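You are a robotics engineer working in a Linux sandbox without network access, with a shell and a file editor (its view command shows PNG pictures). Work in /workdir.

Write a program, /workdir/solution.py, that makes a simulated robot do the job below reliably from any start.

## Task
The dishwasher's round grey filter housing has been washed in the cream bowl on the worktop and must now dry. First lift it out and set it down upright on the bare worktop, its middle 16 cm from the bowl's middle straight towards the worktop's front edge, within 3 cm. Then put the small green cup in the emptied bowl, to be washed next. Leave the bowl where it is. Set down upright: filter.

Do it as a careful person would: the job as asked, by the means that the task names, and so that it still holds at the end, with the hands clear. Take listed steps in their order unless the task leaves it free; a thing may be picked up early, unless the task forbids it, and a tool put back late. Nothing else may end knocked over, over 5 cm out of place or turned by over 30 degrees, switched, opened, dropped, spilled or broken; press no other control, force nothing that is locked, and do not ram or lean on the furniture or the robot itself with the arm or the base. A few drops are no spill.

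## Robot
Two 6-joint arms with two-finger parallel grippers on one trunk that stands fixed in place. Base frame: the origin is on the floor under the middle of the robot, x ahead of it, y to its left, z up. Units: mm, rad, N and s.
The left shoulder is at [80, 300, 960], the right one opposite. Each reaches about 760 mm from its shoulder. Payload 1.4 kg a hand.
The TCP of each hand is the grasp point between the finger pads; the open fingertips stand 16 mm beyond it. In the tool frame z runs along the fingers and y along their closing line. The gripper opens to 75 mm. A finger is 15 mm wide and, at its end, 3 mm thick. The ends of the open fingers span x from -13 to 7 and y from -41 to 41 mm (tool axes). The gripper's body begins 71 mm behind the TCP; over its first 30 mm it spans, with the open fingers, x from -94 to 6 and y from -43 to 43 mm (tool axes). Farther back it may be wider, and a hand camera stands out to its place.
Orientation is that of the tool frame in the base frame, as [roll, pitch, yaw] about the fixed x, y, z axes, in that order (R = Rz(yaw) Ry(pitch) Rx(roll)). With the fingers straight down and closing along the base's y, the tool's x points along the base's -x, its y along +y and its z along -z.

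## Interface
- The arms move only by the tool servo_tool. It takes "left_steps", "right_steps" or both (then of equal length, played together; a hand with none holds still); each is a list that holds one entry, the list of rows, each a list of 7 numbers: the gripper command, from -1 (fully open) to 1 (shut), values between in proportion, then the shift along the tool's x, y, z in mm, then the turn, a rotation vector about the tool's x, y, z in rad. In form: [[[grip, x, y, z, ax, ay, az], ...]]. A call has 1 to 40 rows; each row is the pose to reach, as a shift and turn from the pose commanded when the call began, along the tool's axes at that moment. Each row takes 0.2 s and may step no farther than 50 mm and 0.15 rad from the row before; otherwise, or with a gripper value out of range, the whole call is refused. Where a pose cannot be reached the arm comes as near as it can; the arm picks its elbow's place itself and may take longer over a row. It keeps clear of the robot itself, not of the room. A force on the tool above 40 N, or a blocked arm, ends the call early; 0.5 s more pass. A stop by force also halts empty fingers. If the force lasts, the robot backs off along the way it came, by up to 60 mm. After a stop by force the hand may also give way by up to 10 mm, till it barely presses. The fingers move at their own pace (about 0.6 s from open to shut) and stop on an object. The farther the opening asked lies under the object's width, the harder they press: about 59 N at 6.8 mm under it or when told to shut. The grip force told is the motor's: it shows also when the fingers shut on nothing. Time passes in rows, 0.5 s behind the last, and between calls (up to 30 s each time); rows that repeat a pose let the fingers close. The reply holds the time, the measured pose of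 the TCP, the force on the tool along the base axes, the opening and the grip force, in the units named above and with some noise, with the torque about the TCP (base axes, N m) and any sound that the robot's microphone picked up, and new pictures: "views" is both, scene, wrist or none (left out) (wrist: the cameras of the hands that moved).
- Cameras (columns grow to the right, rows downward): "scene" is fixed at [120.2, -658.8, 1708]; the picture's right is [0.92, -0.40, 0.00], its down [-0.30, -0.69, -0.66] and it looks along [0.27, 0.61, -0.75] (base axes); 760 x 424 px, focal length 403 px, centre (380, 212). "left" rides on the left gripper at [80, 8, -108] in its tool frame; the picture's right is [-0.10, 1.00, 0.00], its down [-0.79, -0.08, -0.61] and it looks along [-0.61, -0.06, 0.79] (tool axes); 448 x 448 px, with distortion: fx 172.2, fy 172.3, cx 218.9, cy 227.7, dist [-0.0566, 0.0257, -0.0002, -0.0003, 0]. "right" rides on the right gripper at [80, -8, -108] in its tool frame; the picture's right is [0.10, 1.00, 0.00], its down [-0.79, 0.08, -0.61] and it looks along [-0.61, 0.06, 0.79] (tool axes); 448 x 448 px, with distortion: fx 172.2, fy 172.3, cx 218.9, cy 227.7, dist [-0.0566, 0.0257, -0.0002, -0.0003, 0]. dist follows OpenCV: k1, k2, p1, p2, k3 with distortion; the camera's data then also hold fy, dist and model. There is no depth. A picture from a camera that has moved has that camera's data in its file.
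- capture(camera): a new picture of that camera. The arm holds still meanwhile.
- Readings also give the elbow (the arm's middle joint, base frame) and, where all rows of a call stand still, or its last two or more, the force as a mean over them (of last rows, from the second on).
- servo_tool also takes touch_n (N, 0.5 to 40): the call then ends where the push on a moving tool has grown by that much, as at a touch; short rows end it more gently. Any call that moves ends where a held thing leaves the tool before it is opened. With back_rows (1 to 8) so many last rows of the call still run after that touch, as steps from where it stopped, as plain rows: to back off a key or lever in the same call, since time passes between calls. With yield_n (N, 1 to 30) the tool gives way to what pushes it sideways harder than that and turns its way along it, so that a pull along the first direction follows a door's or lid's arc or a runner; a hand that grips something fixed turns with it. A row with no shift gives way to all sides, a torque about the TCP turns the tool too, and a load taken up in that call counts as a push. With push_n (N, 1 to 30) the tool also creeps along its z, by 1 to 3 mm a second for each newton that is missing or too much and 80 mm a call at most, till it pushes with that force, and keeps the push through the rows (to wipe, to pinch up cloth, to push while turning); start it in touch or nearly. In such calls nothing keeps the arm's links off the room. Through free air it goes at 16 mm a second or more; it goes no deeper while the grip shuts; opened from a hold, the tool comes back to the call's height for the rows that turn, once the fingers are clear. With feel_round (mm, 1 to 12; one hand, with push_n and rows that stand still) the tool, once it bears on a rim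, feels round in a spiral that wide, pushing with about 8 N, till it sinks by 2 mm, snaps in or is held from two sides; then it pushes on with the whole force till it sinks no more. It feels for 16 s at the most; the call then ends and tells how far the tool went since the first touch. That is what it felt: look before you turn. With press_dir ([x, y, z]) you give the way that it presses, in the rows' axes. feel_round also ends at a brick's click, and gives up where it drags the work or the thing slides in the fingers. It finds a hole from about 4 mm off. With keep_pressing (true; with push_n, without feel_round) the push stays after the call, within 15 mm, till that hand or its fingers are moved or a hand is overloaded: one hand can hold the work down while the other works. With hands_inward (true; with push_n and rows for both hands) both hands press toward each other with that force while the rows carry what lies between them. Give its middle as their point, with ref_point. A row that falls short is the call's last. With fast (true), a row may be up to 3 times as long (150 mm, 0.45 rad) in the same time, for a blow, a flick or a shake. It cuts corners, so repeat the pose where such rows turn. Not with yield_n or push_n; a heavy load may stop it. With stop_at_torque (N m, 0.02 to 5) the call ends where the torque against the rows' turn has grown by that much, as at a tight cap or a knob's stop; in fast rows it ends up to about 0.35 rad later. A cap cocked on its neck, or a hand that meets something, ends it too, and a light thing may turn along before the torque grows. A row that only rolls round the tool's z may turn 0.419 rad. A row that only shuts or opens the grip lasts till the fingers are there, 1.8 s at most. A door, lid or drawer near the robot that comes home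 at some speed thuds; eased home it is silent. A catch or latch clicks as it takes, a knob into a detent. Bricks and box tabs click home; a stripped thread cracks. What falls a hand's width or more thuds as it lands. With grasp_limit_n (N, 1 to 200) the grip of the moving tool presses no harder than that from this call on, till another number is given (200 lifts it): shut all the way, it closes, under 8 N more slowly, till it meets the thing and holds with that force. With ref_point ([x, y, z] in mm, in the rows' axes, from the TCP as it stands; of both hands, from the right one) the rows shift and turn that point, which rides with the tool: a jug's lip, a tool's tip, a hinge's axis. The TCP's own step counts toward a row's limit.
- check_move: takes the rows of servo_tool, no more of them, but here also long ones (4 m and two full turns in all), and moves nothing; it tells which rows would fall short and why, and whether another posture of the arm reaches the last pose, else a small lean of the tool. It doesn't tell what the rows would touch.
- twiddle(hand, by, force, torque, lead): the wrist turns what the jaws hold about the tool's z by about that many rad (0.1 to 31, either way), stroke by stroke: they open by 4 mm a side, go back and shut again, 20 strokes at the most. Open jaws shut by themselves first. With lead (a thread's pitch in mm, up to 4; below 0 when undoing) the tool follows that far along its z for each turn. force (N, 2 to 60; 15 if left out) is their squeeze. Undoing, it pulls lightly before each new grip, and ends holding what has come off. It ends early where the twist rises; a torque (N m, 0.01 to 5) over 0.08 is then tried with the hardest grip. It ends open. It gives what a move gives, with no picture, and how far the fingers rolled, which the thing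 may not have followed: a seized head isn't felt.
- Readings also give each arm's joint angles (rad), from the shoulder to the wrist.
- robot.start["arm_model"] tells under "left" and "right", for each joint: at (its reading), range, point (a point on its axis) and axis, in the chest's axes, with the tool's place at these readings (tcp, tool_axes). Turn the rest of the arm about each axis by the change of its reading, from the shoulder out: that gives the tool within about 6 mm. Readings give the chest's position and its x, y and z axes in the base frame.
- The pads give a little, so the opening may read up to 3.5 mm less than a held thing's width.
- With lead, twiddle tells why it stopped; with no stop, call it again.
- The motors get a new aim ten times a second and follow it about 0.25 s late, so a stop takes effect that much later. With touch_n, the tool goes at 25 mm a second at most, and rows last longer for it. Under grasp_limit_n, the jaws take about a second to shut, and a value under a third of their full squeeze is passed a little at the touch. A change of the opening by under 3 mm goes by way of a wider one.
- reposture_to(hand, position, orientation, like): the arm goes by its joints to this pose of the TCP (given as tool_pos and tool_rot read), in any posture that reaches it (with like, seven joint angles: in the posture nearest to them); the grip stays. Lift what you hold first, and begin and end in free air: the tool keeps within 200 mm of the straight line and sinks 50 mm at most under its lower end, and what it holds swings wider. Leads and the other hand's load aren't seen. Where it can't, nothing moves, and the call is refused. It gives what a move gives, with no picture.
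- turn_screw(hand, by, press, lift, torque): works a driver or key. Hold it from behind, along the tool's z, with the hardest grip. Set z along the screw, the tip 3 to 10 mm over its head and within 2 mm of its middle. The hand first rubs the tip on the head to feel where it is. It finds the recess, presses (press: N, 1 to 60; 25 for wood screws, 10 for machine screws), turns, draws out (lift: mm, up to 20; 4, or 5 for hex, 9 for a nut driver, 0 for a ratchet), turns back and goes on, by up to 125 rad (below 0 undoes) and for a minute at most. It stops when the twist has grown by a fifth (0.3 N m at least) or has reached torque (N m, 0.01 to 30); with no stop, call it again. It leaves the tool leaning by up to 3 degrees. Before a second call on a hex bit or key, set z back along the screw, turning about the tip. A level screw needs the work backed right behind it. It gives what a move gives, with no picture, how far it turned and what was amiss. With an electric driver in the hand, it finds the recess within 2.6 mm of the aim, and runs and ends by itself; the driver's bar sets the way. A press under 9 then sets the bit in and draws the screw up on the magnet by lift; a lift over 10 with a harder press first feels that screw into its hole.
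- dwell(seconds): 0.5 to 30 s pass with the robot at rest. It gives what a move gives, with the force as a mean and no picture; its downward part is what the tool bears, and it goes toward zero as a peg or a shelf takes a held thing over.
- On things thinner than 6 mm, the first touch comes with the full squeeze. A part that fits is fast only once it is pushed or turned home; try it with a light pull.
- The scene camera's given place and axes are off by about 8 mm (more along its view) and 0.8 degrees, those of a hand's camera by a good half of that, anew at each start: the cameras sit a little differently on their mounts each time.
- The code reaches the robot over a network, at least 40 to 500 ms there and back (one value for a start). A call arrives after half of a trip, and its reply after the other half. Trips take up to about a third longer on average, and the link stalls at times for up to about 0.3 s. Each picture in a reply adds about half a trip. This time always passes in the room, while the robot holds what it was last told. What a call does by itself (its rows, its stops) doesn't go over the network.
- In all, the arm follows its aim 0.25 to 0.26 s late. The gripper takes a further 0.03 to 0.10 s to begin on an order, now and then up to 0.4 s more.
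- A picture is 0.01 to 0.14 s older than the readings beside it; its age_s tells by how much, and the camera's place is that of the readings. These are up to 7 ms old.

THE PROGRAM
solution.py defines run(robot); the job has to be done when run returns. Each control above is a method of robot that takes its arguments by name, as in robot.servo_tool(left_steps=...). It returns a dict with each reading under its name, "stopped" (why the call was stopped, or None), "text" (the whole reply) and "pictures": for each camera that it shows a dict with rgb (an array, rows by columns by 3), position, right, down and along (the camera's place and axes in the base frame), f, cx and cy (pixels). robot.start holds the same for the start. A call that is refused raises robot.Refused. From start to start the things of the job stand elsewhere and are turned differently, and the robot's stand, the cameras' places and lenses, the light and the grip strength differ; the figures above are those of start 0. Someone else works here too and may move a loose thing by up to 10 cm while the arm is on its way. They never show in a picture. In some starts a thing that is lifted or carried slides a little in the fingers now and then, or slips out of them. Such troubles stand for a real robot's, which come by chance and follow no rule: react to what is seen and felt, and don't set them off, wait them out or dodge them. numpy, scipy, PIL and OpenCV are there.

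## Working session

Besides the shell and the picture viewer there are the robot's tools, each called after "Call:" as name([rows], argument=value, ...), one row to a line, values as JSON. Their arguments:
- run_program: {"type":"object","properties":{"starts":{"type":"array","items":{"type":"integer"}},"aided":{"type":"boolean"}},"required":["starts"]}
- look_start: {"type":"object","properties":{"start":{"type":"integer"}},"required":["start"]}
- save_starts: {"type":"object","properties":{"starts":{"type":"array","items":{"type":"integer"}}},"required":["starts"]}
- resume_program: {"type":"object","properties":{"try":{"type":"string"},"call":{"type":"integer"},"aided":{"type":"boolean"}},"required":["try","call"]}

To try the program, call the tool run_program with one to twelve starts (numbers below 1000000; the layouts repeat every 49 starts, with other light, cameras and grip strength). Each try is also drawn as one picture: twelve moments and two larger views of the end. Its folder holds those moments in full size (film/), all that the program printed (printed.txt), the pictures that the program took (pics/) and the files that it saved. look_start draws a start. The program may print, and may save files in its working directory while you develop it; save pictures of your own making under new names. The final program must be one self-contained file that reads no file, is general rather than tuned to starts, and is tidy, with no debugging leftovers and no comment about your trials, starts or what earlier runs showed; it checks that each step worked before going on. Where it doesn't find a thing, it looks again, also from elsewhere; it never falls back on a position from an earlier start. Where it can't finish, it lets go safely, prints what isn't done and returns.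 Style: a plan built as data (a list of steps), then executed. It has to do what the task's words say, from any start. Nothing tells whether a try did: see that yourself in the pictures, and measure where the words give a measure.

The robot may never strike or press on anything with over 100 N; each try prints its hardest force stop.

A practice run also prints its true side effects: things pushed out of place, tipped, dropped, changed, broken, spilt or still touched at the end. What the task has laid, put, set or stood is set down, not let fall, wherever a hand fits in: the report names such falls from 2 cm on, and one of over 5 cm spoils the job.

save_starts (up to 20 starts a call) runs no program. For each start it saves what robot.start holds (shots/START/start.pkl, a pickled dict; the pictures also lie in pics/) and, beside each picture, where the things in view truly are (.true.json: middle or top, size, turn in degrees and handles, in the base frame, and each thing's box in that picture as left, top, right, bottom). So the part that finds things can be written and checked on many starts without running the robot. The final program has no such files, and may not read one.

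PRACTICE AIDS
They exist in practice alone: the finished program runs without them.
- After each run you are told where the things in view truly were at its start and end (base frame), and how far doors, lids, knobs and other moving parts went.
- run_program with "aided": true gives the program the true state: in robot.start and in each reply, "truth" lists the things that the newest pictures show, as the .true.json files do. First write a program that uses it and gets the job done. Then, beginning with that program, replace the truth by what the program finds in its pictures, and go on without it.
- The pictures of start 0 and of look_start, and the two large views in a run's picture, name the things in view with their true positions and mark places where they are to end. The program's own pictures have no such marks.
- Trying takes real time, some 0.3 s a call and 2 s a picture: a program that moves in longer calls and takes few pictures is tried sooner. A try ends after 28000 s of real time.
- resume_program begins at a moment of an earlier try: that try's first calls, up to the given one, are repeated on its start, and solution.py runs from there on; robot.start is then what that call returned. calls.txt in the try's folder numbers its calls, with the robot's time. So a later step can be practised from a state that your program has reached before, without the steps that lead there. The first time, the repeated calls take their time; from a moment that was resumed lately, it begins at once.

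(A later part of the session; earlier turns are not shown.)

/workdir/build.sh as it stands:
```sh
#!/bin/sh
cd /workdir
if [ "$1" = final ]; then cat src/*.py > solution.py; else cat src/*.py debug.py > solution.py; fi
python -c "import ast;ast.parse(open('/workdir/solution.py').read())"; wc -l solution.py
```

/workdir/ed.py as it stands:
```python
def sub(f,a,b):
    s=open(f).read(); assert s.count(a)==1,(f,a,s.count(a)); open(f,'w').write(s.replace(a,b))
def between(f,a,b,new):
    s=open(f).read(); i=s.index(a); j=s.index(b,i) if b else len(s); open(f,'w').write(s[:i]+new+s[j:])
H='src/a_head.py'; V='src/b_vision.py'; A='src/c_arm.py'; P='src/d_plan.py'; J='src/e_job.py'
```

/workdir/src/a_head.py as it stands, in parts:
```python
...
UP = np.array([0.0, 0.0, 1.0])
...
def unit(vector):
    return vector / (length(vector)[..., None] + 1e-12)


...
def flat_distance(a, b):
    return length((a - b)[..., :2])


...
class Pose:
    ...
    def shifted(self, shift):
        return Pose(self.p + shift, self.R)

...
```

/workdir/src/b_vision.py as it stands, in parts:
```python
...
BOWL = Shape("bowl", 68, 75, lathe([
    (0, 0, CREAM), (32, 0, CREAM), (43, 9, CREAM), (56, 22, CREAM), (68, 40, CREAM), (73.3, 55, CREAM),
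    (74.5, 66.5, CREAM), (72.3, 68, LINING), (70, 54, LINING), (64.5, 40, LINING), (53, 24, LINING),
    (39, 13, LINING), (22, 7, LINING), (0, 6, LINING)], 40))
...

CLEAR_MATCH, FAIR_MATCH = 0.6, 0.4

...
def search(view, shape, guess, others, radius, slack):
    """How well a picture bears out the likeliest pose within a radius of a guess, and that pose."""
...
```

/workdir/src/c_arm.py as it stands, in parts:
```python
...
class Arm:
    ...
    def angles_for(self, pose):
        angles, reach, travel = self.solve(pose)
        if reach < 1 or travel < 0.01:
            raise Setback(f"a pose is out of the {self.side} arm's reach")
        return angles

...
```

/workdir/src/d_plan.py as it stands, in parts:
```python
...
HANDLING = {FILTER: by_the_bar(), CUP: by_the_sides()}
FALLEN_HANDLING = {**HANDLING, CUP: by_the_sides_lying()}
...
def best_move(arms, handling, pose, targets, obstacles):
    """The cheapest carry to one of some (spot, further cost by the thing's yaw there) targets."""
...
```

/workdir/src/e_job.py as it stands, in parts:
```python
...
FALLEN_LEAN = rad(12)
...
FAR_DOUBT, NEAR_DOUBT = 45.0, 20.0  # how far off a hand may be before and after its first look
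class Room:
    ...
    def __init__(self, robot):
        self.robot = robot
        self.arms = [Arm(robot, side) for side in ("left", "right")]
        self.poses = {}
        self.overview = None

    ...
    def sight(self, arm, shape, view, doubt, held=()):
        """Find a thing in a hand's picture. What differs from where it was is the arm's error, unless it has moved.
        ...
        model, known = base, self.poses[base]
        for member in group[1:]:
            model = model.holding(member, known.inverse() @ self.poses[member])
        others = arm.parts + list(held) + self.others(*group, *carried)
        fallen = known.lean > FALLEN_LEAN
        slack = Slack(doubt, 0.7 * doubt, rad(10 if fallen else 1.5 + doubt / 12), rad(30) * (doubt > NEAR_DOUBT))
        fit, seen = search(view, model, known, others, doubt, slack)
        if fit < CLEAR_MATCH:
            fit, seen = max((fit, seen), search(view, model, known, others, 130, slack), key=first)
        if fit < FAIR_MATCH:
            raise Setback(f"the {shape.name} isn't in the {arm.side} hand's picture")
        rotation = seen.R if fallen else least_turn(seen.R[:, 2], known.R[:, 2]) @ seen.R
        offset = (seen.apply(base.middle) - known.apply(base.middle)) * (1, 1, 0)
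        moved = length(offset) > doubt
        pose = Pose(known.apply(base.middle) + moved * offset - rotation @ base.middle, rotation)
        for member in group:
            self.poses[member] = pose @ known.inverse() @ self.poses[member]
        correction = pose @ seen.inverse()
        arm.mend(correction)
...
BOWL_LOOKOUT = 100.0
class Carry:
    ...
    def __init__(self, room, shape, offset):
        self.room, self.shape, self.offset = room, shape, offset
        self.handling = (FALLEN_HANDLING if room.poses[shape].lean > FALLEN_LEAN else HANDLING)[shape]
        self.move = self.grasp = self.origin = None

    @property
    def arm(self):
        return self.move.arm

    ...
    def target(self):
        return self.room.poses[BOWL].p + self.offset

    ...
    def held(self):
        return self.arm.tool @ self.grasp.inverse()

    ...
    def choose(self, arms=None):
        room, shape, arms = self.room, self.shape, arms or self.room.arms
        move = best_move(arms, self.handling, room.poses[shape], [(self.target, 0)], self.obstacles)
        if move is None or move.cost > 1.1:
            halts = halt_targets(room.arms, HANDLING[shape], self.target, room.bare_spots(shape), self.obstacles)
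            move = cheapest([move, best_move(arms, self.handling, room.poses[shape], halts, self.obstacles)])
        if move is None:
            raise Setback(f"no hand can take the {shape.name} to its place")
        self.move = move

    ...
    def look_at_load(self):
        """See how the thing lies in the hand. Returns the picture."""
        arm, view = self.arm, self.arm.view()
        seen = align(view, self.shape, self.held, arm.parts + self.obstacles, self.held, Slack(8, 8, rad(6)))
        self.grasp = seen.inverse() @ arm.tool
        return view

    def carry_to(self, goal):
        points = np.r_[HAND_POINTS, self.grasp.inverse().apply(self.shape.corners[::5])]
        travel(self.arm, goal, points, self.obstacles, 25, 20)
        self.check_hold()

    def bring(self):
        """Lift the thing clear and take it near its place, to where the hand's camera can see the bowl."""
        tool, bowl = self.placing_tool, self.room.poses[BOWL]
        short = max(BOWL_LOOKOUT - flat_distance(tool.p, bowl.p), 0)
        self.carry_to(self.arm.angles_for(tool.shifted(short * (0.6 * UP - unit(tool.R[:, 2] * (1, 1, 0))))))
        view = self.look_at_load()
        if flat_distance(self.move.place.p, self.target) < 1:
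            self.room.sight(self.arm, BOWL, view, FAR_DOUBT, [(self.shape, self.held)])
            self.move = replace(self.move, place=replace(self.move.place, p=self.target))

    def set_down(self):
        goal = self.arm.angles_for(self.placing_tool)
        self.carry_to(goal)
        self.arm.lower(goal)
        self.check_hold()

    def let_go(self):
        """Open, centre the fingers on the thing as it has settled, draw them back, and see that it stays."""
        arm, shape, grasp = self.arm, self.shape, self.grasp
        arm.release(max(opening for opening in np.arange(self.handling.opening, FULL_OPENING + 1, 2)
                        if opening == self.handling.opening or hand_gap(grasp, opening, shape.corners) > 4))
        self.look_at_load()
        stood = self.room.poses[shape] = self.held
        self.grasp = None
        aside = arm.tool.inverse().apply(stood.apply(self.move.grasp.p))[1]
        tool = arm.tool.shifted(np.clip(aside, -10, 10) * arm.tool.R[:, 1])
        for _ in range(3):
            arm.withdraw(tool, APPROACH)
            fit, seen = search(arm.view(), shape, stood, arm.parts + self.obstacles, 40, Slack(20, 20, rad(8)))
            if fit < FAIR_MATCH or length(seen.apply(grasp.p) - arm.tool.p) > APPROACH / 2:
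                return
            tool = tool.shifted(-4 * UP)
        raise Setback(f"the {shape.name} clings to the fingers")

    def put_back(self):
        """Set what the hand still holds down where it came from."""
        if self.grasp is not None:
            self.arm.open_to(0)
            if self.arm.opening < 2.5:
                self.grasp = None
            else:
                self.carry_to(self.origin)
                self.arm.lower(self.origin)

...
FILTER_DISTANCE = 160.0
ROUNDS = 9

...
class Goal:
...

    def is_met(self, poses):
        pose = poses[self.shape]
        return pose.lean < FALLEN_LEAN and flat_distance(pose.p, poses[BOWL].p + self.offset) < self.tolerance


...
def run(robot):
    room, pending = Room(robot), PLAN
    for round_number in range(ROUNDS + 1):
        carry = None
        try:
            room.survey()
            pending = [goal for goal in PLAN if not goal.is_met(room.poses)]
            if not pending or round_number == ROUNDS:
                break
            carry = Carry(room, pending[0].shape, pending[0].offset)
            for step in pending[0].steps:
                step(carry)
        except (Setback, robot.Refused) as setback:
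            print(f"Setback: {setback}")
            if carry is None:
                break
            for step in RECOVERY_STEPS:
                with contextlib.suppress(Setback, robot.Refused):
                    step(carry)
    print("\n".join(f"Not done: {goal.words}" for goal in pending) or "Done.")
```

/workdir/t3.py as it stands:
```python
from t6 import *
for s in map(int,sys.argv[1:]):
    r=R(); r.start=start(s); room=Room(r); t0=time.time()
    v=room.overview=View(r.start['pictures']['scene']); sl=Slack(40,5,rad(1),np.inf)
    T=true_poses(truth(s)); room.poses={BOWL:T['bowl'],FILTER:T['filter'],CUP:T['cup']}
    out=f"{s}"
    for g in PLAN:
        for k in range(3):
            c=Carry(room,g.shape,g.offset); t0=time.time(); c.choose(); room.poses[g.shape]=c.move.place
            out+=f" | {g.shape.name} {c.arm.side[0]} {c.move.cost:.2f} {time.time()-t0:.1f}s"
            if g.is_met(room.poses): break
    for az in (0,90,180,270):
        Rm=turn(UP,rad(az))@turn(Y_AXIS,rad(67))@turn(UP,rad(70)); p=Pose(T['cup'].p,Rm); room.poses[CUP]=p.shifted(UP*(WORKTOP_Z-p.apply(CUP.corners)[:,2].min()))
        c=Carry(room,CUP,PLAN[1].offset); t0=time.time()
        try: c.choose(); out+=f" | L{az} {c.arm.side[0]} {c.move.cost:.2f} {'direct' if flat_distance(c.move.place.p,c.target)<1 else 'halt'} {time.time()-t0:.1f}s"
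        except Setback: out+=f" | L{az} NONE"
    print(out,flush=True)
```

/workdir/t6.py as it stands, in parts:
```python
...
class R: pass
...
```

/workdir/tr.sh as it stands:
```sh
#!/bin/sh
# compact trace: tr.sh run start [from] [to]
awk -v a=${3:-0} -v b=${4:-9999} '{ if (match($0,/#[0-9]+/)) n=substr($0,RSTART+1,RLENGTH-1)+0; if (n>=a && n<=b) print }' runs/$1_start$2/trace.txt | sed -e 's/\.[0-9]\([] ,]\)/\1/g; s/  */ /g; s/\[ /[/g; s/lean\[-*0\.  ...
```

```bash
cd /workdir && python - <<'E'
from ed import *
sub(V,'CLEAR_MATCH, FAIR_MATCH = 0.6, 0.4','CLEAR_MATCH, FAIR_MATCH, WEAK_MATCH = 0.6, 0.4, 0.3')
sub(J,'''            fit, seen = max((fit, seen), search(view, model, known, others, 130, slack), key=first)
        if fit < FAIR_MATCH:
''','''            far_fit, far_seen = search(view, model, known, others, 130, slack)
            fit, seen = max((fit, seen), (far_fit - 0.1, far_seen), key=first)
        if fit < WEAK_MATCH:
''')
sub(J,'''        self.poses = {}
''','''        self.poses, self.dropped = {}, set()
''')
sub(J,'''        self.handling = (FALLEN_HANDLING if room.poses[shape].lean > FALLEN_LEAN else HANDLING)[shape]
        self.move = self.grasp = self.origin = None
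''','''        self.handling = self.move = self.grasp = self.origin = None
''')
sub(J,'''        move = best_move(arms, self.handling, room.poses[shape], [(self.target, 0)], self.obstacles)
''','''        self.handling = (FALLEN_HANDLING if room.poses[shape].lean > FALLEN_LEAN else HANDLING)[shape]
        move = best_move(arms, self.handling, room.poses[shape], [(self.target, 0)], self.obstacles)
''')
between(J,'''    def bring(self):''','''    def set_down''','''    def bring(self):
        """Lift the thing clear and take it near its place. Stop short of the bowl and look where it is."""
        tool = self.placing_tool
        short = max(BOWL_LOOKOUT - flat_distance(tool.p, self.room.poses[BOWL].p), 0)
        self.carry_to(self.arm.angles_for(tool.shifted(short * (0.6 * UP - unit(tool.R[:, 2] * (1, 1, 0))))))
        view = self.look_at_load()
        if short:
            self.room.sight(self.arm, BOWL, view, FAR_DOUBT, [(self.shape, self.held)])
            self.move = replace(self.move, place=replace(self.move.place, p=self.target))

''')
sub(J,'''        self.grasp = None
        aside =''','''        self.grasp = None
        self.room.dropped.discard(shape)
        aside =''')
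sub(J,'''            if self.arm.opening < 2.5:
                self.grasp = None
''','''            if self.arm.opening < 2.5:
                if self.held.p[2] > self.target[2] + 30:
                    self.room.dropped.add(self.shape)
                self.grasp = None
''')
sub(J,'''    def is_met(self, poses):
        pose = poses[self.shape]
        return pose.lean < FALLEN_LEAN and flat_distance(pose.p, poses[BOWL].p + self.offset) < self.tolerance
''','''    def is_met(self, room):
        """A thing that has slipped out of the hand onto its place is still to be set down properly."""
        pose = room.poses[self.shape]
        in_place = flat_distance(pose.p, room.poses[BOWL].p + self.offset) < self.tolerance
        return in_place and pose.lean < FALLEN_LEAN and self.shape not in room.dropped
''')
sub(J,'goal.is_met(room.poses)','goal.is_met(room)')
E
sed -i 's/g.is_met(room.poses)/g.is_met(room)/' t3.py; ./build.sh
```

```text
1333 solution.py
```

Call:
resume_program(try="015_start12", call=142, aided=true)

```text
start 12: the program ran to its end; ended at 386 s after 90 calls; force stops 0; side effects: none; picture: runs/016_start12/film.png
truly, at the start (base frame, mm): dishwasher filter middle [620.0, 51.0, 968.0], turned -90.0 degrees; kitchen unit worktop top [689.0, 233.0, 910.0], turned -90.0 degrees; used espresso cup middle [420.0, -289.0, 938.0], turned 159.0 degrees; used cereal bowl middle [620.0, 51.0, 944.0], turned -90.0 degrees; dishwasher start button middle [349.0, -320.0, 828.0], slid to -0.0 (shut 0.0, open 3.0); dishwasher program button middle [349.0, -200.0, 828.0], slid to -0.0 (shut 0.0, open 3.0); dishwasher power button middle [349.0, 10.0, 828.0], slid to -0.0 (shut 0.0, open 3.0)
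truly, at the end (base frame, mm): dishwasher filter middle [467.0, 66.0, 954.0], turned -93.0 degrees; kitchen unit worktop top [689.0, 233.0, 910.0], turned -90.0 degrees; used espresso cup middle [615.0, 49.0, 946.0], turned 167.0 degrees; used cereal bowl middle [620.0, 51.0, 944.0], turned -90.0 degrees; dishwasher start button middle [349.0, -320.0, 828.0], slid to -0.0 (shut 0.0, open 3.0)
truly, parts that move: dishwasher start button slides from 0 (shut) to 3 (open) mm: -0 at the start, -0 to -0 on the way, -0 at the end; dishwasher program button slides from 0 (shut) to 3 (open) mm: -0 at the start, -0 to -0 on the way, -0 at the end; dishwasher power button slides from 0 (shut) to 3 (open) mm: -0 at the start, -0 to -0 on the way, -0 at the end
Setback: the left arm stopped short: stopped in row 9 (left hand): the held thing left the tool; the commanded pose is now the measured one
Setback: the left arm stopped short: stopped in row 9 (left hand): the held thing left the tool; the commanded pose is now the measured one
Done.
```

```bash
cd /workdir && ./tr.sh 016 12 | grep -e truth -e choose -e '!!' -e 'in hand' -e SURVEY -e fallen -e 'sight' | sed -e "s/('filter', [^)]*), //; s/, ('bowl'[^)]*)//; s/{'bowl.*'cup'/cup/" | cut -c1-170
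```

```text
 #3 truth [('cup', [484, -99, 938], 161, 0)]
#5 SURVEY cup: '[501 -100 910. ]  yaw166'}
#5 STEP choose
 choose cup left cost 0.47 az-34 t50 r56 -> az-40 t50 r30 place [625 55 917. ]  yaw160
 #9 truth [('cup', [484, -99, 938], 161, 0)]
 #9 sight cup moved False shift [-0 -6 -0] twist [-1 -2 0. ] [501 -100 910. ]  yaw164
 choose cup left cost 0.58 az-36 t50 r50 -> az-40 t50 r20 place [625 55 917. ]  yaw160
 #12 truth [('cup', [484, -99, 938], 161, 0)]
 #12 sight cup moved False shift [0 -5 -0] twist [-1 -2 0. ] [501 -100 910. ]  yaw164
 #16 truth [('cup', [484, -99, 938], 161, 0)]
 #16 sight cup moved False shift [2 -4 0] twist [-1 -1 0. ] [501 -100 910. ]  yaw164
 #20 !! stopped in row 9 (left hand): the held thing left the tool; the commanded pose is now the measured one ['clock: 262.7', 'stopped in row 9 (left hand): the held th
 #27 truth [('cup', [501, -105, 938], 164, 0)]
#29 SURVEY cup: '[518 -106 910. ]  yaw169'}
#29 STEP choose
 choose cup left cost 0.53 az-41 t50 r38 -> az-40 t50 r25 place [625 55. 917. ]  yaw170
 #33 truth [('cup', [501, -105, 938], 164, 0)]
 #33 sight cup moved False shift [-4 -7 0] twist [-0 -2 -0. ] [518 -106 910. ]  yaw168
 choose cup left cost 0.62 az-32 t55 r53 -> az-40 t55 r37 place [625 55. 917. ]  yaw160
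 #36 truth [('cup', [501, -105, 938], 164, 0)]
 #36 sight cup moved False shift [2 -3 1] twist [-0 -2 0. ] [518 -106 910. ]  yaw168
 #40 truth [('cup', [501, -105, 938], 164, 0)]
 #40 sight cup moved False shift [1 -2 0] twist [-1 -3. 0. ] [518 -106 910. ]  yaw168
 #44 !! stopped in row 9 (left hand): the held thing left the tool; the commanded pose is now the measured one ['clock: 307.1', 'stopped in row 9 (left hand): the held th
 #51 truth [('cup', [504, -121, 938], 169, 0)]
#53 SURVEY cup: '[521 -121 910. ]  yaw172'}
#53 STEP choose
 choose cup left cost 0.63 az-38 t55 r41 -> az-40 t55 r38 place [626. 55. 917.]  yaw170
 #57 truth [('cup', [504, -121, 938], 169, 0)]
 #57 sight cup moved False shift [-1 -5 0] twist [-1 -2 0. ] [521 -121 910. ]  yaw172
 choose cup left cost 0.62 az-38 t55 r44 -> az-40 t55 r40 place [626. 55. 917.]  yaw170
 #60 truth [('cup', [504, -121, 938], 169, 0)]
 #60 sight cup moved False shift [-0 -4 0] twist [-1 -1 0. ] [521 -121 910. ]  yaw172
 #63 truth [('cup', [504, -121, 938], 169, 0)]
 #63 sight cup moved False shift [-2. -4 0] twist [-1 -2 0. ] [521 -121 910. ]  yaw172
 #68 truth [('cup', [521, 129, 1086], 168, 10)]
 #68 in hand [14 0. 8] planned [13 0. 9] turn [-0 -2 0] [540 124 1056] lean[-3 -10] yaw170
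 #68 sight bowl moved False shift [2 2 1] twist [-0 -1 0. ] [626. 55. 910.]  yaw-0
 #82 truth [('cup', [615, 49, 946], 167, 0)]
 #82 in hand [14 0. 8] planned [13 0. 9] turn [-0 -2 0] [630 54 917] lean[-0 -1] yaw170
 #84 truth [('cup', [615, 49, 946], 167, 0)]
 #88 truth [('cup', [615, 49, 946], 167, 0)]
#90 SURVEY cup: '[634 51 917. ]  yaw176'}
```

View /workdir/runs/016_start12/fits.jpg

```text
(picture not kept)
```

```bash
cd /workdir && grep -h -B6 -A2 '!! stopped' runs/016_start12/trace.txt runs/015_start12/trace.txt | grep -v STEP | cut -c1-420; grep -h 'STEP grip' -A5 runs/016_start12/trace.txt | tail -6 | cut -c1-200; grep -h '!! stopped' runs/013*/trace.txt runs/014*/trace.txt | cut -c1-110
```

```text
     reach err [-0.3  1.  -1.1] [0.1 0.5 0.1]
  #18 l t258.6 at [ 501.  -100.6  955. ] cmd-read [ 2.2 -1.  -3.1] sag [-2.4 -1.2 -0.1 -4.8  2.5 -1.3] w74.6 F[-4.1, 4.1, -0.1]
     reach err [-0.1  0.3 -0. ] [ 0.  -0.2  0.4]
  #19 l t260.3 at [ 502.1 -100.8  955.5] cmd-read [ 1.1 -0.8 -3.6] sag [-3.2  0.2 -3.3 -2.  -0.9 -2.6] w60.4 F[-3.3, 2.1, 1.6]
  #20 !! stopped in row 9 (left hand): the held thing left the tool; the commanded pose is now the measured one ['clock: 262.7', 'stopped in row 9 (left hand): the held thing left the tool; the commanded pose is now the measured one']
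#20 PRINT Setback: the left arm stopped short: stopped in row 9 (left hand): the held thing left the tool; the commanded pose is now the measured one
--
     reach err [-1.4  0.2 -1.5] [ 0.  -0.2  0.1]
  #42 l t302.9 at [ 518.2 -107.1  954.7] cmd-read [ 2.3  1.3 -3.9] sag [-0.9 -0.3 -3.5  0.7  0.1  0.9] w75.0 F[-6.1, 4.5, -1.4]
     reach err [-0.7 -0.3 -0.3] [ 0.  -0.2  0.3]
  #43 l t304.6 at [ 519.2 -107.3  955. ] cmd-read [ 1.3  1.5 -4.2] sag [-2.2  0.6 -6.   2.9 -3.  -0.3] w60.3 F[-2.8, 2.3, -0.5]
  #44 !! stopped in row 9 (left hand): the held thing left the tool; the commanded pose is now the measured one ['clock: 307.1', 'stopped in row 9 (left hand): the held thing left the tool; the commanded pose is now the measured one']
#44 PRINT Setback: the left arm stopped short: stopped in row 9 (left hand): the held thing left the tool; the commanded pose is now the measured one
--
  #132 l t215.7 at [470.3 -87.3 952.3] cmd-read [ 5.4 -2.  -0.9] sag [-2.7  0.9 -1.7 -3.2 -0.3 -0.6] w74.8 F[-4.1, 3.8, -1.0]
  #133 l t217.0 at [472.2 -92.7 955.5] cmd-read [ 0.8 -1.5 -3. ] sag [-1.7  2.3 -5.2 -5.8 -1.2 -1.2] w74.8 F[-4.4, 3.8, -0.9]
     reach err [ 0.7 -1.9  0.5] [-0.2  0.1 -0.2]
  #134 l t218.2 at [472.3 -93.1 955.8] cmd-read [ 0.7 -1.1 -3.3] sag [-1.7  0.1 -1.4 -6.7  1.  -1.4] w59.7 F[-1.5, 2.3, -0.5]
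  #135 !! stopped in row 10 (left hand): the held thing left the tool; the commanded pose is now the measured one ['clock: 220.7', 'stopped in row 10 (left hand): the held thing left the tool; the commanded pose is now the measured one']
#135 PRINT Setback: the left arm stopped short: stopped in row 10 (left hand): the held thing left the tool; the commanded pose is now the measured one
#65 STEP grip cpu 11
  #66 l t347.1 at [ 521.  -122.5  955.6] cmd-read [ 2.2  2.2 -4. ] sag [ -1.9   1.4 -10.7   8.1  -0.7  -2.3] w59.6 F[-4.2, 3.5, 0.2]
#66 STEP bring cpu 11
  #67 l t352.2 at [ 533.4  125.9 1101.1] cmd-read [-2.1 -1.3 10.8] sag [ -1.9   1.4 -10.7   8.1  -0.7  -2.3] w59.4 F[4.6, -1.5, 1.6]
  #68 truth [('filter', [467.0, 66.0, 954.0], -93.0, 0), ('cup', [521.0, 129.0, 1086.0], 168.0, 10), ('bowl', [620.0, 51.0, 944.0], -90.0, 0)]
  #68 in hand [14.9  0.   8.9] planned [13.9  0.   9.8] turn [-0.4 -2.8  0.5] [ 540.2  124.3 1056.2] lean[ -3.6 -10.9] yaw170
  #22 !! stopped in row 9 (left hand): the held thing left the tool; the commanded pose is now the measured on
  #56 !! stopped in row 9 (left hand): the held thing left the tool; the commanded pose is now the measured on
  #55 !! stopped in row 12 (right hand): the held thing left the tool; the commanded pose is now the measured 
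```

```bash
cd /workdir && sed -i 's/^ROUNDS = 9/ROUNDS = 12/' src/e_job.py && ./build.sh
```

```text
1333 solution.py
```

Call:
run_program(starts=[9,33,36,39,14,15,16,17,18,19,20,21], aided=true)

```text
start 9: the program ran to its end; ended at 259 s after 148 calls; force stops 0; side effects: none; picture: runs/017_start9/film.png
truly, at the start (base frame, mm): dishwasher filter middle [699.0, 250.0, 968.0], turned -90.0 degrees; kitchen unit worktop top [689.0, 383.0, 910.0], turned -90.0 degrees; used espresso cup middle [491.0, -46.0, 938.0], turned 170.0 degrees; used cereal bowl middle [699.0, 250.0, 944.0], turned -90.0 degrees; dishwasher power button middle [349.0, 160.0, 828.0], slid to -0.0 (shut 0.0, open 3.0); dishwasher start button middle [349.0, -170.0, 828.0], slid to -0.0 (shut 0.0, open 3.0); dishwasher program button middle [349.0, -50.0, 828.0], slid to -0.0 (shut 0.0, open 3.0)
truly, at the end (base frame, mm): dishwasher filter middle [543.0, 248.0, 954.0], turned -88.0 degrees; used espresso cup middle [686.0, 254.0, 946.0], turned 177.0 degrees; used cereal bowl middle [688.0, 255.0, 944.0], turned -89.0 degrees
truly, parts that move: dishwasher power button slides from 0 (shut) to 3 (open) mm: -0 at the start, -0 to -0 on the way, -0 at the end; dishwasher start button slides from 0 (shut) to 3 (open) mm: -0 at the start, -0 to -0 on the way, -0 at the end; dishwasher program button slides from 0 (shut) to 3 (open) mm: -0 at the start, -0 to -0 on the way, -0 at the end
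Setback: the left arm stopped short: stopped in row 9 (left hand): the held thing left the tool; the commanded pose is now the measured one
Setback: the left arm stopped short: stopped in row 10 (left hand): the held thing left the tool; the commanded pose is now the measured one
Setback: the left arm stopped short: stopped in row 10 (left hand): the held thing left the tool; the commanded pose is now the measured one
Done.

start 33: the program ran to its end; ended at 194 s after 119 calls; force stops 0; side effects: none; picture: runs/017_start33/film.png
truly, at the start (base frame, mm): dishwasher filter middle [711.0, 250.0, 968.0], turned -90.0 degrees; kitchen unit worktop top [689.0, 383.0, 910.0], turned -90.0 degrees; used espresso cup middle [538.0, -197.0, 938.0], turned -146.0 degrees; used cereal bowl middle [711.0, 250.0, 944.0], turned -90.0 degrees; dishwasher start button middle [349.0, -170.0, 828.0], slid to -0.0 (shut 0.0, open 3.0); dishwasher program button middle [349.0, -50.0, 828.0], slid to -0.0 (shut 0.0, open 3.0)
truly, at the end (base frame, mm): dishwasher filter middle [556.0, 245.0, 954.0], turned -81.0 degrees; kitchen unit worktop top [689.0, 383.0, 910.0], turned -90.0 degrees; used espresso cup middle [708.0, 249.0, 946.0], turned -169.0 degrees; used cereal bowl middle [711.0, 250.0, 944.0], turned -90.0 degrees
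truly, parts that move: dishwasher start button slides from 0 (shut) to 3 (open) mm: -0 at the start, -0 to -0 on the way, -0 at the end; dishwasher program button slides from 0 (shut) to 3 (open) mm: -0 at the start, -0 to -0 on the way, -0 at the end
Done.

start 36: the program ran to its end; ended at 237 s after 127 calls; force stops 0; side effects: none; picture: runs/017_start36/film.png
truly, at the start (base frame, mm): dishwasher filter middle [670.0, 140.0, 968.0], turned -90.0 degrees; kitchen unit worktop top [739.0, 333.0, 910.0], turned -90.0 degrees; used espresso cup middle [432.0, -199.0, 938.0], turned 45.0 degrees; used cereal bowl middle [670.0, 140.0, 944.0], turned -90.0 degrees; dishwasher power button middle [399.0, 110.0, 828.0], slid to -0.0 (shut 0.0, open 3.0); dishwasher program button middle [399.0, -100.0, 828.0], slid to -0.0 (shut 0.0, open 3.0); used teaspoon middle [715.0, -160.0, 917.0], turned -82.0 degrees; kitchen unit cupboard door middle [429.0, -502.0, 510.0], turned to 0.0 degrees (shut 0.0, open 94.0)
truly, at the end (base frame, mm): dishwasher filter middle [513.0, 135.0, 954.0], turned -91.0 degrees; kitchen unit worktop top [739.0, 333.0, 910.0], turned -90.0 degrees; used espresso cup middle [676.0, 145.0, 946.0], turned 24.0 degrees; used cereal bowl middle [670.0, 140.0, 944.0], turned -90.0 degrees
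truly, parts that move: dishwasher power button slides from 0 (shut) to 3 (open) mm: -0 at the start, -0 to -0 on the way, -0 at the end; dishwasher program button slides from 0 (shut) to 3 (open) mm: -0 at the start, -0 to -0 on the way, -0 at the end; kitchen unit cupboard door turns from 0 (shut) to 94 (open) degrees: 0 at the start, 0 to 0 on the way, 0 at the end; dishwasher start button slides from 0 (shut) to 3 (open) mm: -0 at the start, -0 to -0 on the way, -0 at the end
Done.

start 39: the program ran to its end; ended at 150 s after 79 calls; force stops 0; side effects: none; picture: runs/017_start39/film.png
truly, at the start (base frame, mm): dishwasher filter middle [711.0, 350.0, 968.0], turned -90.0 degrees; kitchen unit worktop top [689.0, 483.0, 910.0], turned -90.0 degrees; used espresso cup middle [574.0, 81.0, 938.0], turned 177.0 degrees; used cereal bowl middle [711.0, 350.0, 944.0], turned -90.0 degrees; dishwasher power button middle [349.0, 260.0, 828.0], slid to -0.0 (shut 0.0, open 3.0); dishwasher program button middle [349.0, 50.0, 828.0], slid to -0.0 (shut 0.0, open 3.0); dish brush middle [610.0, -540.0, 930.0], turned 2.0 degrees; dishwasher start button middle [349.0, -70.0, 828.0], slid to -0.0 (shut 0.0, open 3.0); detergent tablet middle [657.0, -382.0, 921.0], turned -90.0 degrees
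truly, at the end (base frame, mm): dishwasher filter middle [557.0, 355.0, 954.0], turned -90.0 degrees; kitchen unit worktop top [689.0, 483.0, 910.0], turned -90.0 degrees; used espresso cup middle [714.0, 349.0, 946.0], turned -131.0 degrees; used cereal bowl middle [711.0, 350.0, 944.0], turned -89.0 degrees; dish brush middle [610.0, -540.0, 930.0], turned 2.0 degrees
truly, parts that move: dishwasher power button slides from 0 (shut) to 3 (open) mm: -0 at the start, -0 to -0 on the way, -0 at the end; dishwasher program button slides from 0 (shut) to 3 (open) mm: -0 at the start, -0 to -0 on the way, -0 at the end; dishwasher start button slides from 0 (shut) to 3 (open) mm: -0 at the start, -0 to -0 on the way, -0 at the end
Done.

start 14: the program ran to its end; ended at 501 s after 257 calls; force stops 0; side effects: espresso cup was dropped, not set down; used espresso cup was let fall 7 cm into its place; picture: runs/017_start14/film.png
truly, at the start (base frame, mm): dishwasher filter middle [683.0, 150.0, 968.0], turned -90.0 degrees; kitchen unit worktop top [689.0, 283.0, 910.0], turned -90.0 degrees; used espresso cup middle [478.0, -234.0, 938.0], turned 47.0 degrees; used cereal bowl middle [683.0, 150.0, 944.0], turned -90.0 degrees; dishwasher power button middle [349.0, 60.0, 828.0], slid to -0.0 (shut 0.0, open 3.0); dishwasher start button middle [349.0, -270.0, 828.0], slid to -0.0 (shut 0.0, open 3.0); dishwasher program button middle [349.0, -150.0, 828.0], slid to -0.0 (shut 0.0, open 3.0)
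truly, at the end (base frame, mm): dishwasher filter middle [526.0, 148.0, 954.0], turned -90.0 degrees; used espresso cup middle [548.0, 42.0, 932.0], turned 43.0 degrees; used cereal bowl middle [683.0, 150.0, 944.0], turned -90.0 degrees; dishwasher start button middle [349.0, -270.0, 828.0], slid to -0.0 (shut 0.0, open 3.0); used mug middle [500.0, 752.0, 957.0], turned -90.0 degrees
truly, parts that move: dishwasher power button slides from 0 (shut) to 3 (open) mm: -0 at the start, -0 to -0 on the way, -0 at the end; dishwasher start button slides from 0 (shut) to 3 (open) mm: -0 at the start, -0 to -0 on the way, -0 at the end; dishwasher program button slides from 0 (shut) to 3 (open) mm: -0 at the start, -0 to -0 on the way, -0 at the end
Setback: the right arm stopped short: stopped in row 12 (right hand): the held thing left the tool; the commanded pose is now the measured one
Setback: the cup isn't in the left hand's picture
Setback: the cup isn't in the left hand's picture
Setback: the cup isn't in the left hand's picture
Setback: the left arm stopped short: stopped in row 12 (left hand): the held thing left the tool; the commanded pose is now the measured one
Setback: the cup isn't in the left hand's picture
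Setback: the cup isn't in the left hand's picture
Setback: the cup isn't in the left hand's picture
Setback: the cup isn't in the left hand's picture
Setback: the cup isn't in the left hand's picture
Not done: put the cup in the bowl

start 15: the program ran to its end; ended at 141 s after 81 calls; force stops 0; side effects: none; picture: runs/017_start15/film.png
truly, at the start (base frame, mm): dishwasher filter middle [686.0, 250.0, 968.0], turned -90.0 degrees; kitchen unit worktop top [689.0, 383.0, 910.0], turned -90.0 degrees; used espresso cup middle [492.0, -174.0, 938.0], turned -110.0 degrees; used cereal bowl middle [686.0, 250.0, 944.0], turned -90.0 degrees; dishwasher start button middle [349.0, -170.0, 828.0], slid to -0.0 (shut 0.0, open 3.0); dishwasher program button middle [349.0, -50.0, 828.0], slid to -0.0 (shut 0.0, open 3.0)
truly, at the end (base frame, mm): dishwasher filter middle [531.0, 251.0, 954.0], turned -91.0 degrees; kitchen unit worktop top [689.0, 383.0, 910.0], turned -90.0 degrees; used espresso cup middle [681.0, 241.0, 946.0], turned -85.0 degrees; used cereal bowl middle [686.0, 250.0, 944.0], turned -90.0 degrees
truly, parts that move: dishwasher start button slides from 0 (shut) to 3 (open) mm: -0 at the start, -0 to -0 on the way, -0 at the end; dishwasher program button slides from 0 (shut) to 3 (open) mm: -0 at the start, -0 to -0 on the way, -0 at the end
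Done.

start 16: the program ran to its end; ended at 86 s after 56 calls; force stops 0; side effects: none; picture: runs/017_start16/film.png
truly, at the start (base frame, mm): dishwasher filter middle [620.0, 90.0, 968.0], turned -90.0 degrees; kitchen unit worktop top [689.0, 283.0, 910.0], turned -90.0 degrees; used espresso cup middle [512.0, -320.0, 938.0], turned -168.0 degrees; used cereal bowl middle [620.0, 90.0, 944.0], turned -90.0 degrees; dishwasher start button middle [349.0, -270.0, 828.0], slid to -0.0 (shut 0.0, open 3.0); dishwasher power button middle [349.0, 60.0, 828.0], slid to -0.0 (shut 0.0, open 3.0); dishwasher program button middle [349.0, -150.0, 828.0], slid to -0.0 (shut 0.0, open 3.0)
truly, at the end (base frame, mm): dishwasher filter middle [466.0, 86.0, 954.0], turned -107.0 degrees; kitchen unit worktop top [689.0, 283.0, 910.0], turned -90.0 degrees; used espresso cup middle [559.0, -297.0, 938.0], turned -168.0 degrees; used cereal bowl middle [620.0, 90.0, 944.0], turned -90.0 degrees; used teaspoon middle [665.0, -210.0, 917.0], turned -82.0 degrees; tall beer glass middle [685.0, -440.0, 1032.0], turned -90.0 degrees; used tumbler middle [750.0, -350.0, 956.0], turned -90.0 degrees; tablet dish middle [690.0, -570.0, 935.0], turned -90.0 degrees; used tall glass middle [820.0, -450.0, 985.0], turned -90.0 degrees; used tumbler middle [880.0, -340.0, 956.0], turned -90.0 degrees; used mug middle [500.0, 752.0, 957.0], turned -90.0 degrees
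truly, parts that move: dishwasher start button slides from 0 (shut) to 3 (open) mm: -0 at the start, -0 to -0 on the way, -0 at the end; dishwasher power button slides from 0 (shut) to 3 (open) mm: -0 at the start, -0 to -0 on the way, -0 at the end; dishwasher program button slides from 0 (shut) to 3 (open) mm: -0 at the start, -0 to -0 on the way, -0 at the end
Setback: the cup has been moved
Setback: -1.0026666666666664 is not a number from -1 to 1
Not done: put the cup in the bowl

start 17: the program ran to its end; ended at 138 s after 80 calls; force stops 0; side effects: none; picture: runs/017_start17/film.png
truly, at the start (base frame, mm): dishwasher filter middle [632.0, 150.0, 968.0], turned -90.0 degrees; kitchen unit worktop top [739.0, 283.0, 910.0], turned -90.0 degrees; used espresso cup middle [478.0, -65.0, 938.0], turned -152.0 degrees; used cereal bowl middle [632.0, 150.0, 944.0], turned -90.0 degrees; dishwasher start button middle [399.0, -270.0, 828.0], slid to -0.0 (shut 0.0, open 3.0); dishwasher program button middle [399.0, -150.0, 828.0], slid to -0.0 (shut 0.0, open 3.0); dishwasher power button middle [399.0, 60.0, 828.0], slid to -0.0 (shut 0.0, open 3.0); used teaspoon middle [715.0, -210.0, 917.0], turned -82.0 degrees; cutlery drawer middle [651.0, 554.0, 751.0], slid to 0.0 (shut 0.0, open 420.0)
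truly, at the end (base frame, mm): dishwasher filter middle [476.0, 146.0, 954.0], turned -98.0 degrees; kitchen unit worktop top [739.0, 283.0, 910.0], turned -90.0 degrees; used espresso cup middle [623.0, 149.0, 946.0], turned -178.0 degrees; used cereal bowl middle [632.0, 150.0, 944.0], turned -90.0 degrees; dishwasher start button middle [399.0, -270.0, 828.0], slid to -0.0 (shut 0.0, open 3.0)
truly, parts that move: dishwasher start button slides from 0 (shut) to 3 (open) mm: -0 at the start, -0 to -0 on the way, -0 at the end; dishwasher program button slides from 0 (shut) to 3 (open) mm: -0 at the start, -0 to -0 on the way, -0 at the end; dishwasher power button slides from 0 (shut) to 3 (open) mm: -0 at the start, -0 to -0 on the way, -0 at the end; cutlery drawer slides from 0 (shut) to 420 (open) mm: 0 at the start, 0 to 0 on the way, 0 at the end
Done.

start 18: the program ran to its end; ended at 130 s after 81 calls; force stops 0; side effects: none; picture: runs/017_start18/film.png
truly, at the start (base frame, mm): dishwasher filter middle [620.0, 114.0, 968.0], turned -90.0 degrees; kitchen unit worktop top [689.0, 183.0, 910.0], turned -90.0 degrees; used espresso cup middle [528.0, -122.0, 938.0], turned -43.0 degrees; used cereal bowl middle [620.0, 114.0, 944.0], turned -90.0 degrees; dishwasher start button middle [349.0, -370.0, 828.0], slid to -0.0 (shut 0.0, open 3.0); dishwasher program button middle [349.0, -250.0, 828.0], slid to -0.0 (shut 0.0, open 3.0); dishwasher power button middle [349.0, -40.0, 828.0], slid to -0.0 (shut 0.0, open 3.0); used mug middle [500.0, 652.0, 957.0], turned -90.0 degrees; cutlery drawer middle [601.0, 454.0, 751.0], slid to 0.0 (shut 0.0, open 420.0)
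truly, at the end (base frame, mm): dishwasher filter middle [463.0, 114.0, 954.0], turned -106.0 degrees; kitchen unit worktop top [689.0, 183.0, 910.0], turned -90.0 degrees; used espresso cup middle [627.0, 103.0, 946.0], turned -40.0 degrees; used cereal bowl middle [620.0, 114.0, 944.0], turned -90.0 degrees; dishwasher start button middle [349.0, -370.0, 828.0], slid to -0.0 (shut 0.0, open 3.0); dishwasher program button middle [349.0, -250.0, 828.0], slid to -0.0 (shut 0.0, open 3.0); used mug middle [500.0, 652.0, 957.0], turned -90.0 degrees
truly, parts that move: dishwasher start button slides from 0 (shut) to 3 (open) mm: -0 at the start, -0 to -0 on the way, -0 at the end; dishwasher program button slides from 0 (shut) to 3 (open) mm: -0 at the start, -0 to -0 on the way, -0 at the end; dishwasher power button slides from 0 (shut) to 3 (open) mm: -0 at the start, -0 to -0 on the way, -0 at the end; cutlery drawer slides from 0 (shut) to 420 (open) mm: 0 at the start, 0 to 0 on the way, 0 at the end
Done.

start 19: the program ran to its end; ended at 131 s after 79 calls; force stops 0; side effects: none; picture: runs/017_start19/film.png
truly, at the start (base frame, mm): dishwasher filter middle [620.0, 38.0, 968.0], turned -90.0 degrees; used espresso cup middle [439.0, -165.0, 938.0], turned 9.0 degrees; used cereal bowl middle [620.0, 38.0, 944.0], turned -90.0 degrees; dishwasher start button middle [349.0, -470.0, 828.0], slid to -0.0 (shut 0.0, open 3.0); dishwasher program button middle [349.0, -350.0, 828.0], slid to -0.0 (shut 0.0, open 3.0); used mug middle [500.0, 552.0, 957.0], turned -90.0 degrees; dishwasher power button middle [349.0, -140.0, 828.0], slid to -0.0 (shut 0.0, open 3.0); cutlery drawer middle [601.0, 354.0, 751.0], slid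 to 0.0 (shut 0.0, open 420.0); used teaspoon middle [665.0, -410.0, 917.0], turned -82.0 degrees
truly, at the end (base frame, mm): dishwasher filter middle [460.0, 35.0, 954.0], turned -95.0 degrees; used espresso cup middle [621.0, 42.0, 946.0], turned 22.0 degrees; used cereal bowl middle [618.0, 37.0, 944.0], turned -87.0 degrees; dishwasher start button middle [349.0, -470.0, 828.0], slid to -0.0 (shut 0.0, open 3.0); dishwasher program button middle [349.0, -350.0, 828.0], slid to -0.0 (shut 0.0, open 3.0); used mug middle [500.0, 552.0, 957.0], turned -90.0 degrees; used mug middle [500.0, 722.0, 957.0], turned -90.0 degrees
truly, parts that move: dishwasher start button slides from 0 (shut) to 3 (open) mm: -0 at the start, -0 to -0 on the way, -0 at the end; dishwasher program button slides from 0 (shut) to 3 (open) mm: -0 at the start, -0 to -0 on the way, -0 at the end; dishwasher power button slides from 0 (shut) to 3 (open) mm: -0 at the start, -0 to -0 on the way, -0 at the end; cutlery drawer slides from 0 (shut) to 420 (open) mm: 0 at the start, 0 to 0 on the way, 0 at the end
Done.

start 20: the program ran to its end; ended at 183 s after 100 calls; force stops 0; side effects: none; picture: runs/017_start20/film.png
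truly, at the start (base frame, mm): dishwasher filter middle [670.0, 163.0, 968.0], turned -90.0 degrees; kitchen unit worktop top [739.0, 233.0, 910.0], turned -90.0 degrees; used espresso cup middle [530.0, -95.0, 938.0], turned 166.0 degrees; used cereal bowl middle [670.0, 163.0, 944.0], turned -90.0 degrees; dishwasher start button middle [399.0, -320.0, 828.0], slid to -0.0 (shut 0.0, open 3.0); dishwasher power button middle [399.0, 10.0, 828.0], slid to -0.0 (shut 0.0, open 3.0); used teaspoon middle [715.0, -260.0, 917.0], turned -82.0 degrees; cutlery drawer middle [651.0, 504.0, 751.0], slid to 0.0 (shut 0.0, open 420.0)
truly, at the end (base frame, mm): dishwasher filter middle [517.0, 160.0, 954.0], turned -92.0 degrees; kitchen unit worktop top [739.0, 233.0, 910.0], turned -90.0 degrees; used espresso cup middle [667.0, 160.0, 946.0], turned 173.0 degrees; used cereal bowl middle [670.0, 163.0, 944.0], turned -90.0 degrees; dishwasher start button middle [399.0, -320.0, 828.0], slid to -0.0 (shut 0.0, open 3.0); dishwasher program button middle [399.0, -200.0, 828.0], slid to -0.0 (shut 0.0, open 3.0)
truly, parts that move: dishwasher start button slides from 0 (shut) to 3 (open) mm: -0 at the start, -0 to -0 on the way, -0 at the end; dishwasher power button slides from 0 (shut) to 3 (open) mm: -0 at the start, -0 to -0 on the way, -0 at the end; cutlery drawer slides from 0 (shut) to 420 (open) mm: 0 at the start, 0 to 0 on the way, 0 at the end; dishwasher program button slides from 0 (shut) to 3 (open) mm: -0 at the start, -0 to -0 on the way, -0 at the end
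Setback: the left arm stopped short: stopped in row 10 (left hand): the held thing left the tool; the commanded pose is now the measured one
Done.

start 21: the program ran to its end; ended at 205 s after 124 calls; force stops 0; side effects: none; picture: runs/017_start21/film.png
truly, at the start (base frame, mm): dishwasher filter middle [620.0, 170.0, 968.0], turned -90.0 degrees; kitchen unit worktop top [689.0, 233.0, 910.0], turned -90.0 degrees; used espresso cup middle [613.0, -67.0, 938.0], turned -153.0 degrees; used cereal bowl middle [620.0, 170.0, 944.0], turned -90.0 degrees; dishwasher start button middle [349.0, -320.0, 828.0], slid to -0.0 (shut 0.0, open 3.0); dishwasher program button middle [349.0, -200.0, 828.0], slid to -0.0 (shut 0.0, open 3.0); dishwasher power button middle [349.0, 10.0, 828.0], slid to -0.0 (shut 0.0, open 3.0)
truly, at the end (base frame, mm): dishwasher filter middle [463.0, 170.0, 954.0], turned -99.0 degrees; kitchen unit worktop top [689.0, 233.0, 910.0], turned -90.0 degrees; used espresso cup middle [614.0, 169.0, 946.0], turned -166.0 degrees; used cereal bowl middle [620.0, 170.0, 944.0], turned -90.0 degrees; dishwasher start button middle [349.0, -320.0, 828.0], slid to -0.0 (shut 0.0, open 3.0); used mug middle [500.0, 702.0, 957.0], turned -90.0 degrees
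truly, parts that move: dishwasher start button slides from 0 (shut) to 3 (open) mm: -0 at the start, -0 to -0 on the way, -0 at the end; dishwasher program button slides from 0 (shut) to 3 (open) mm: -0 at the start, -0 to -0 on the way, -0 at the end; dishwasher power button slides from 0 (shut) to 3 (open) mm: -0 at the start, -0 to -0 on the way, -0 at the end; cutlery drawer slides from 0 (shut) to 420 (open) mm: 0 at the start, 0 to 0 on the way, 0 at the end
Done.
```

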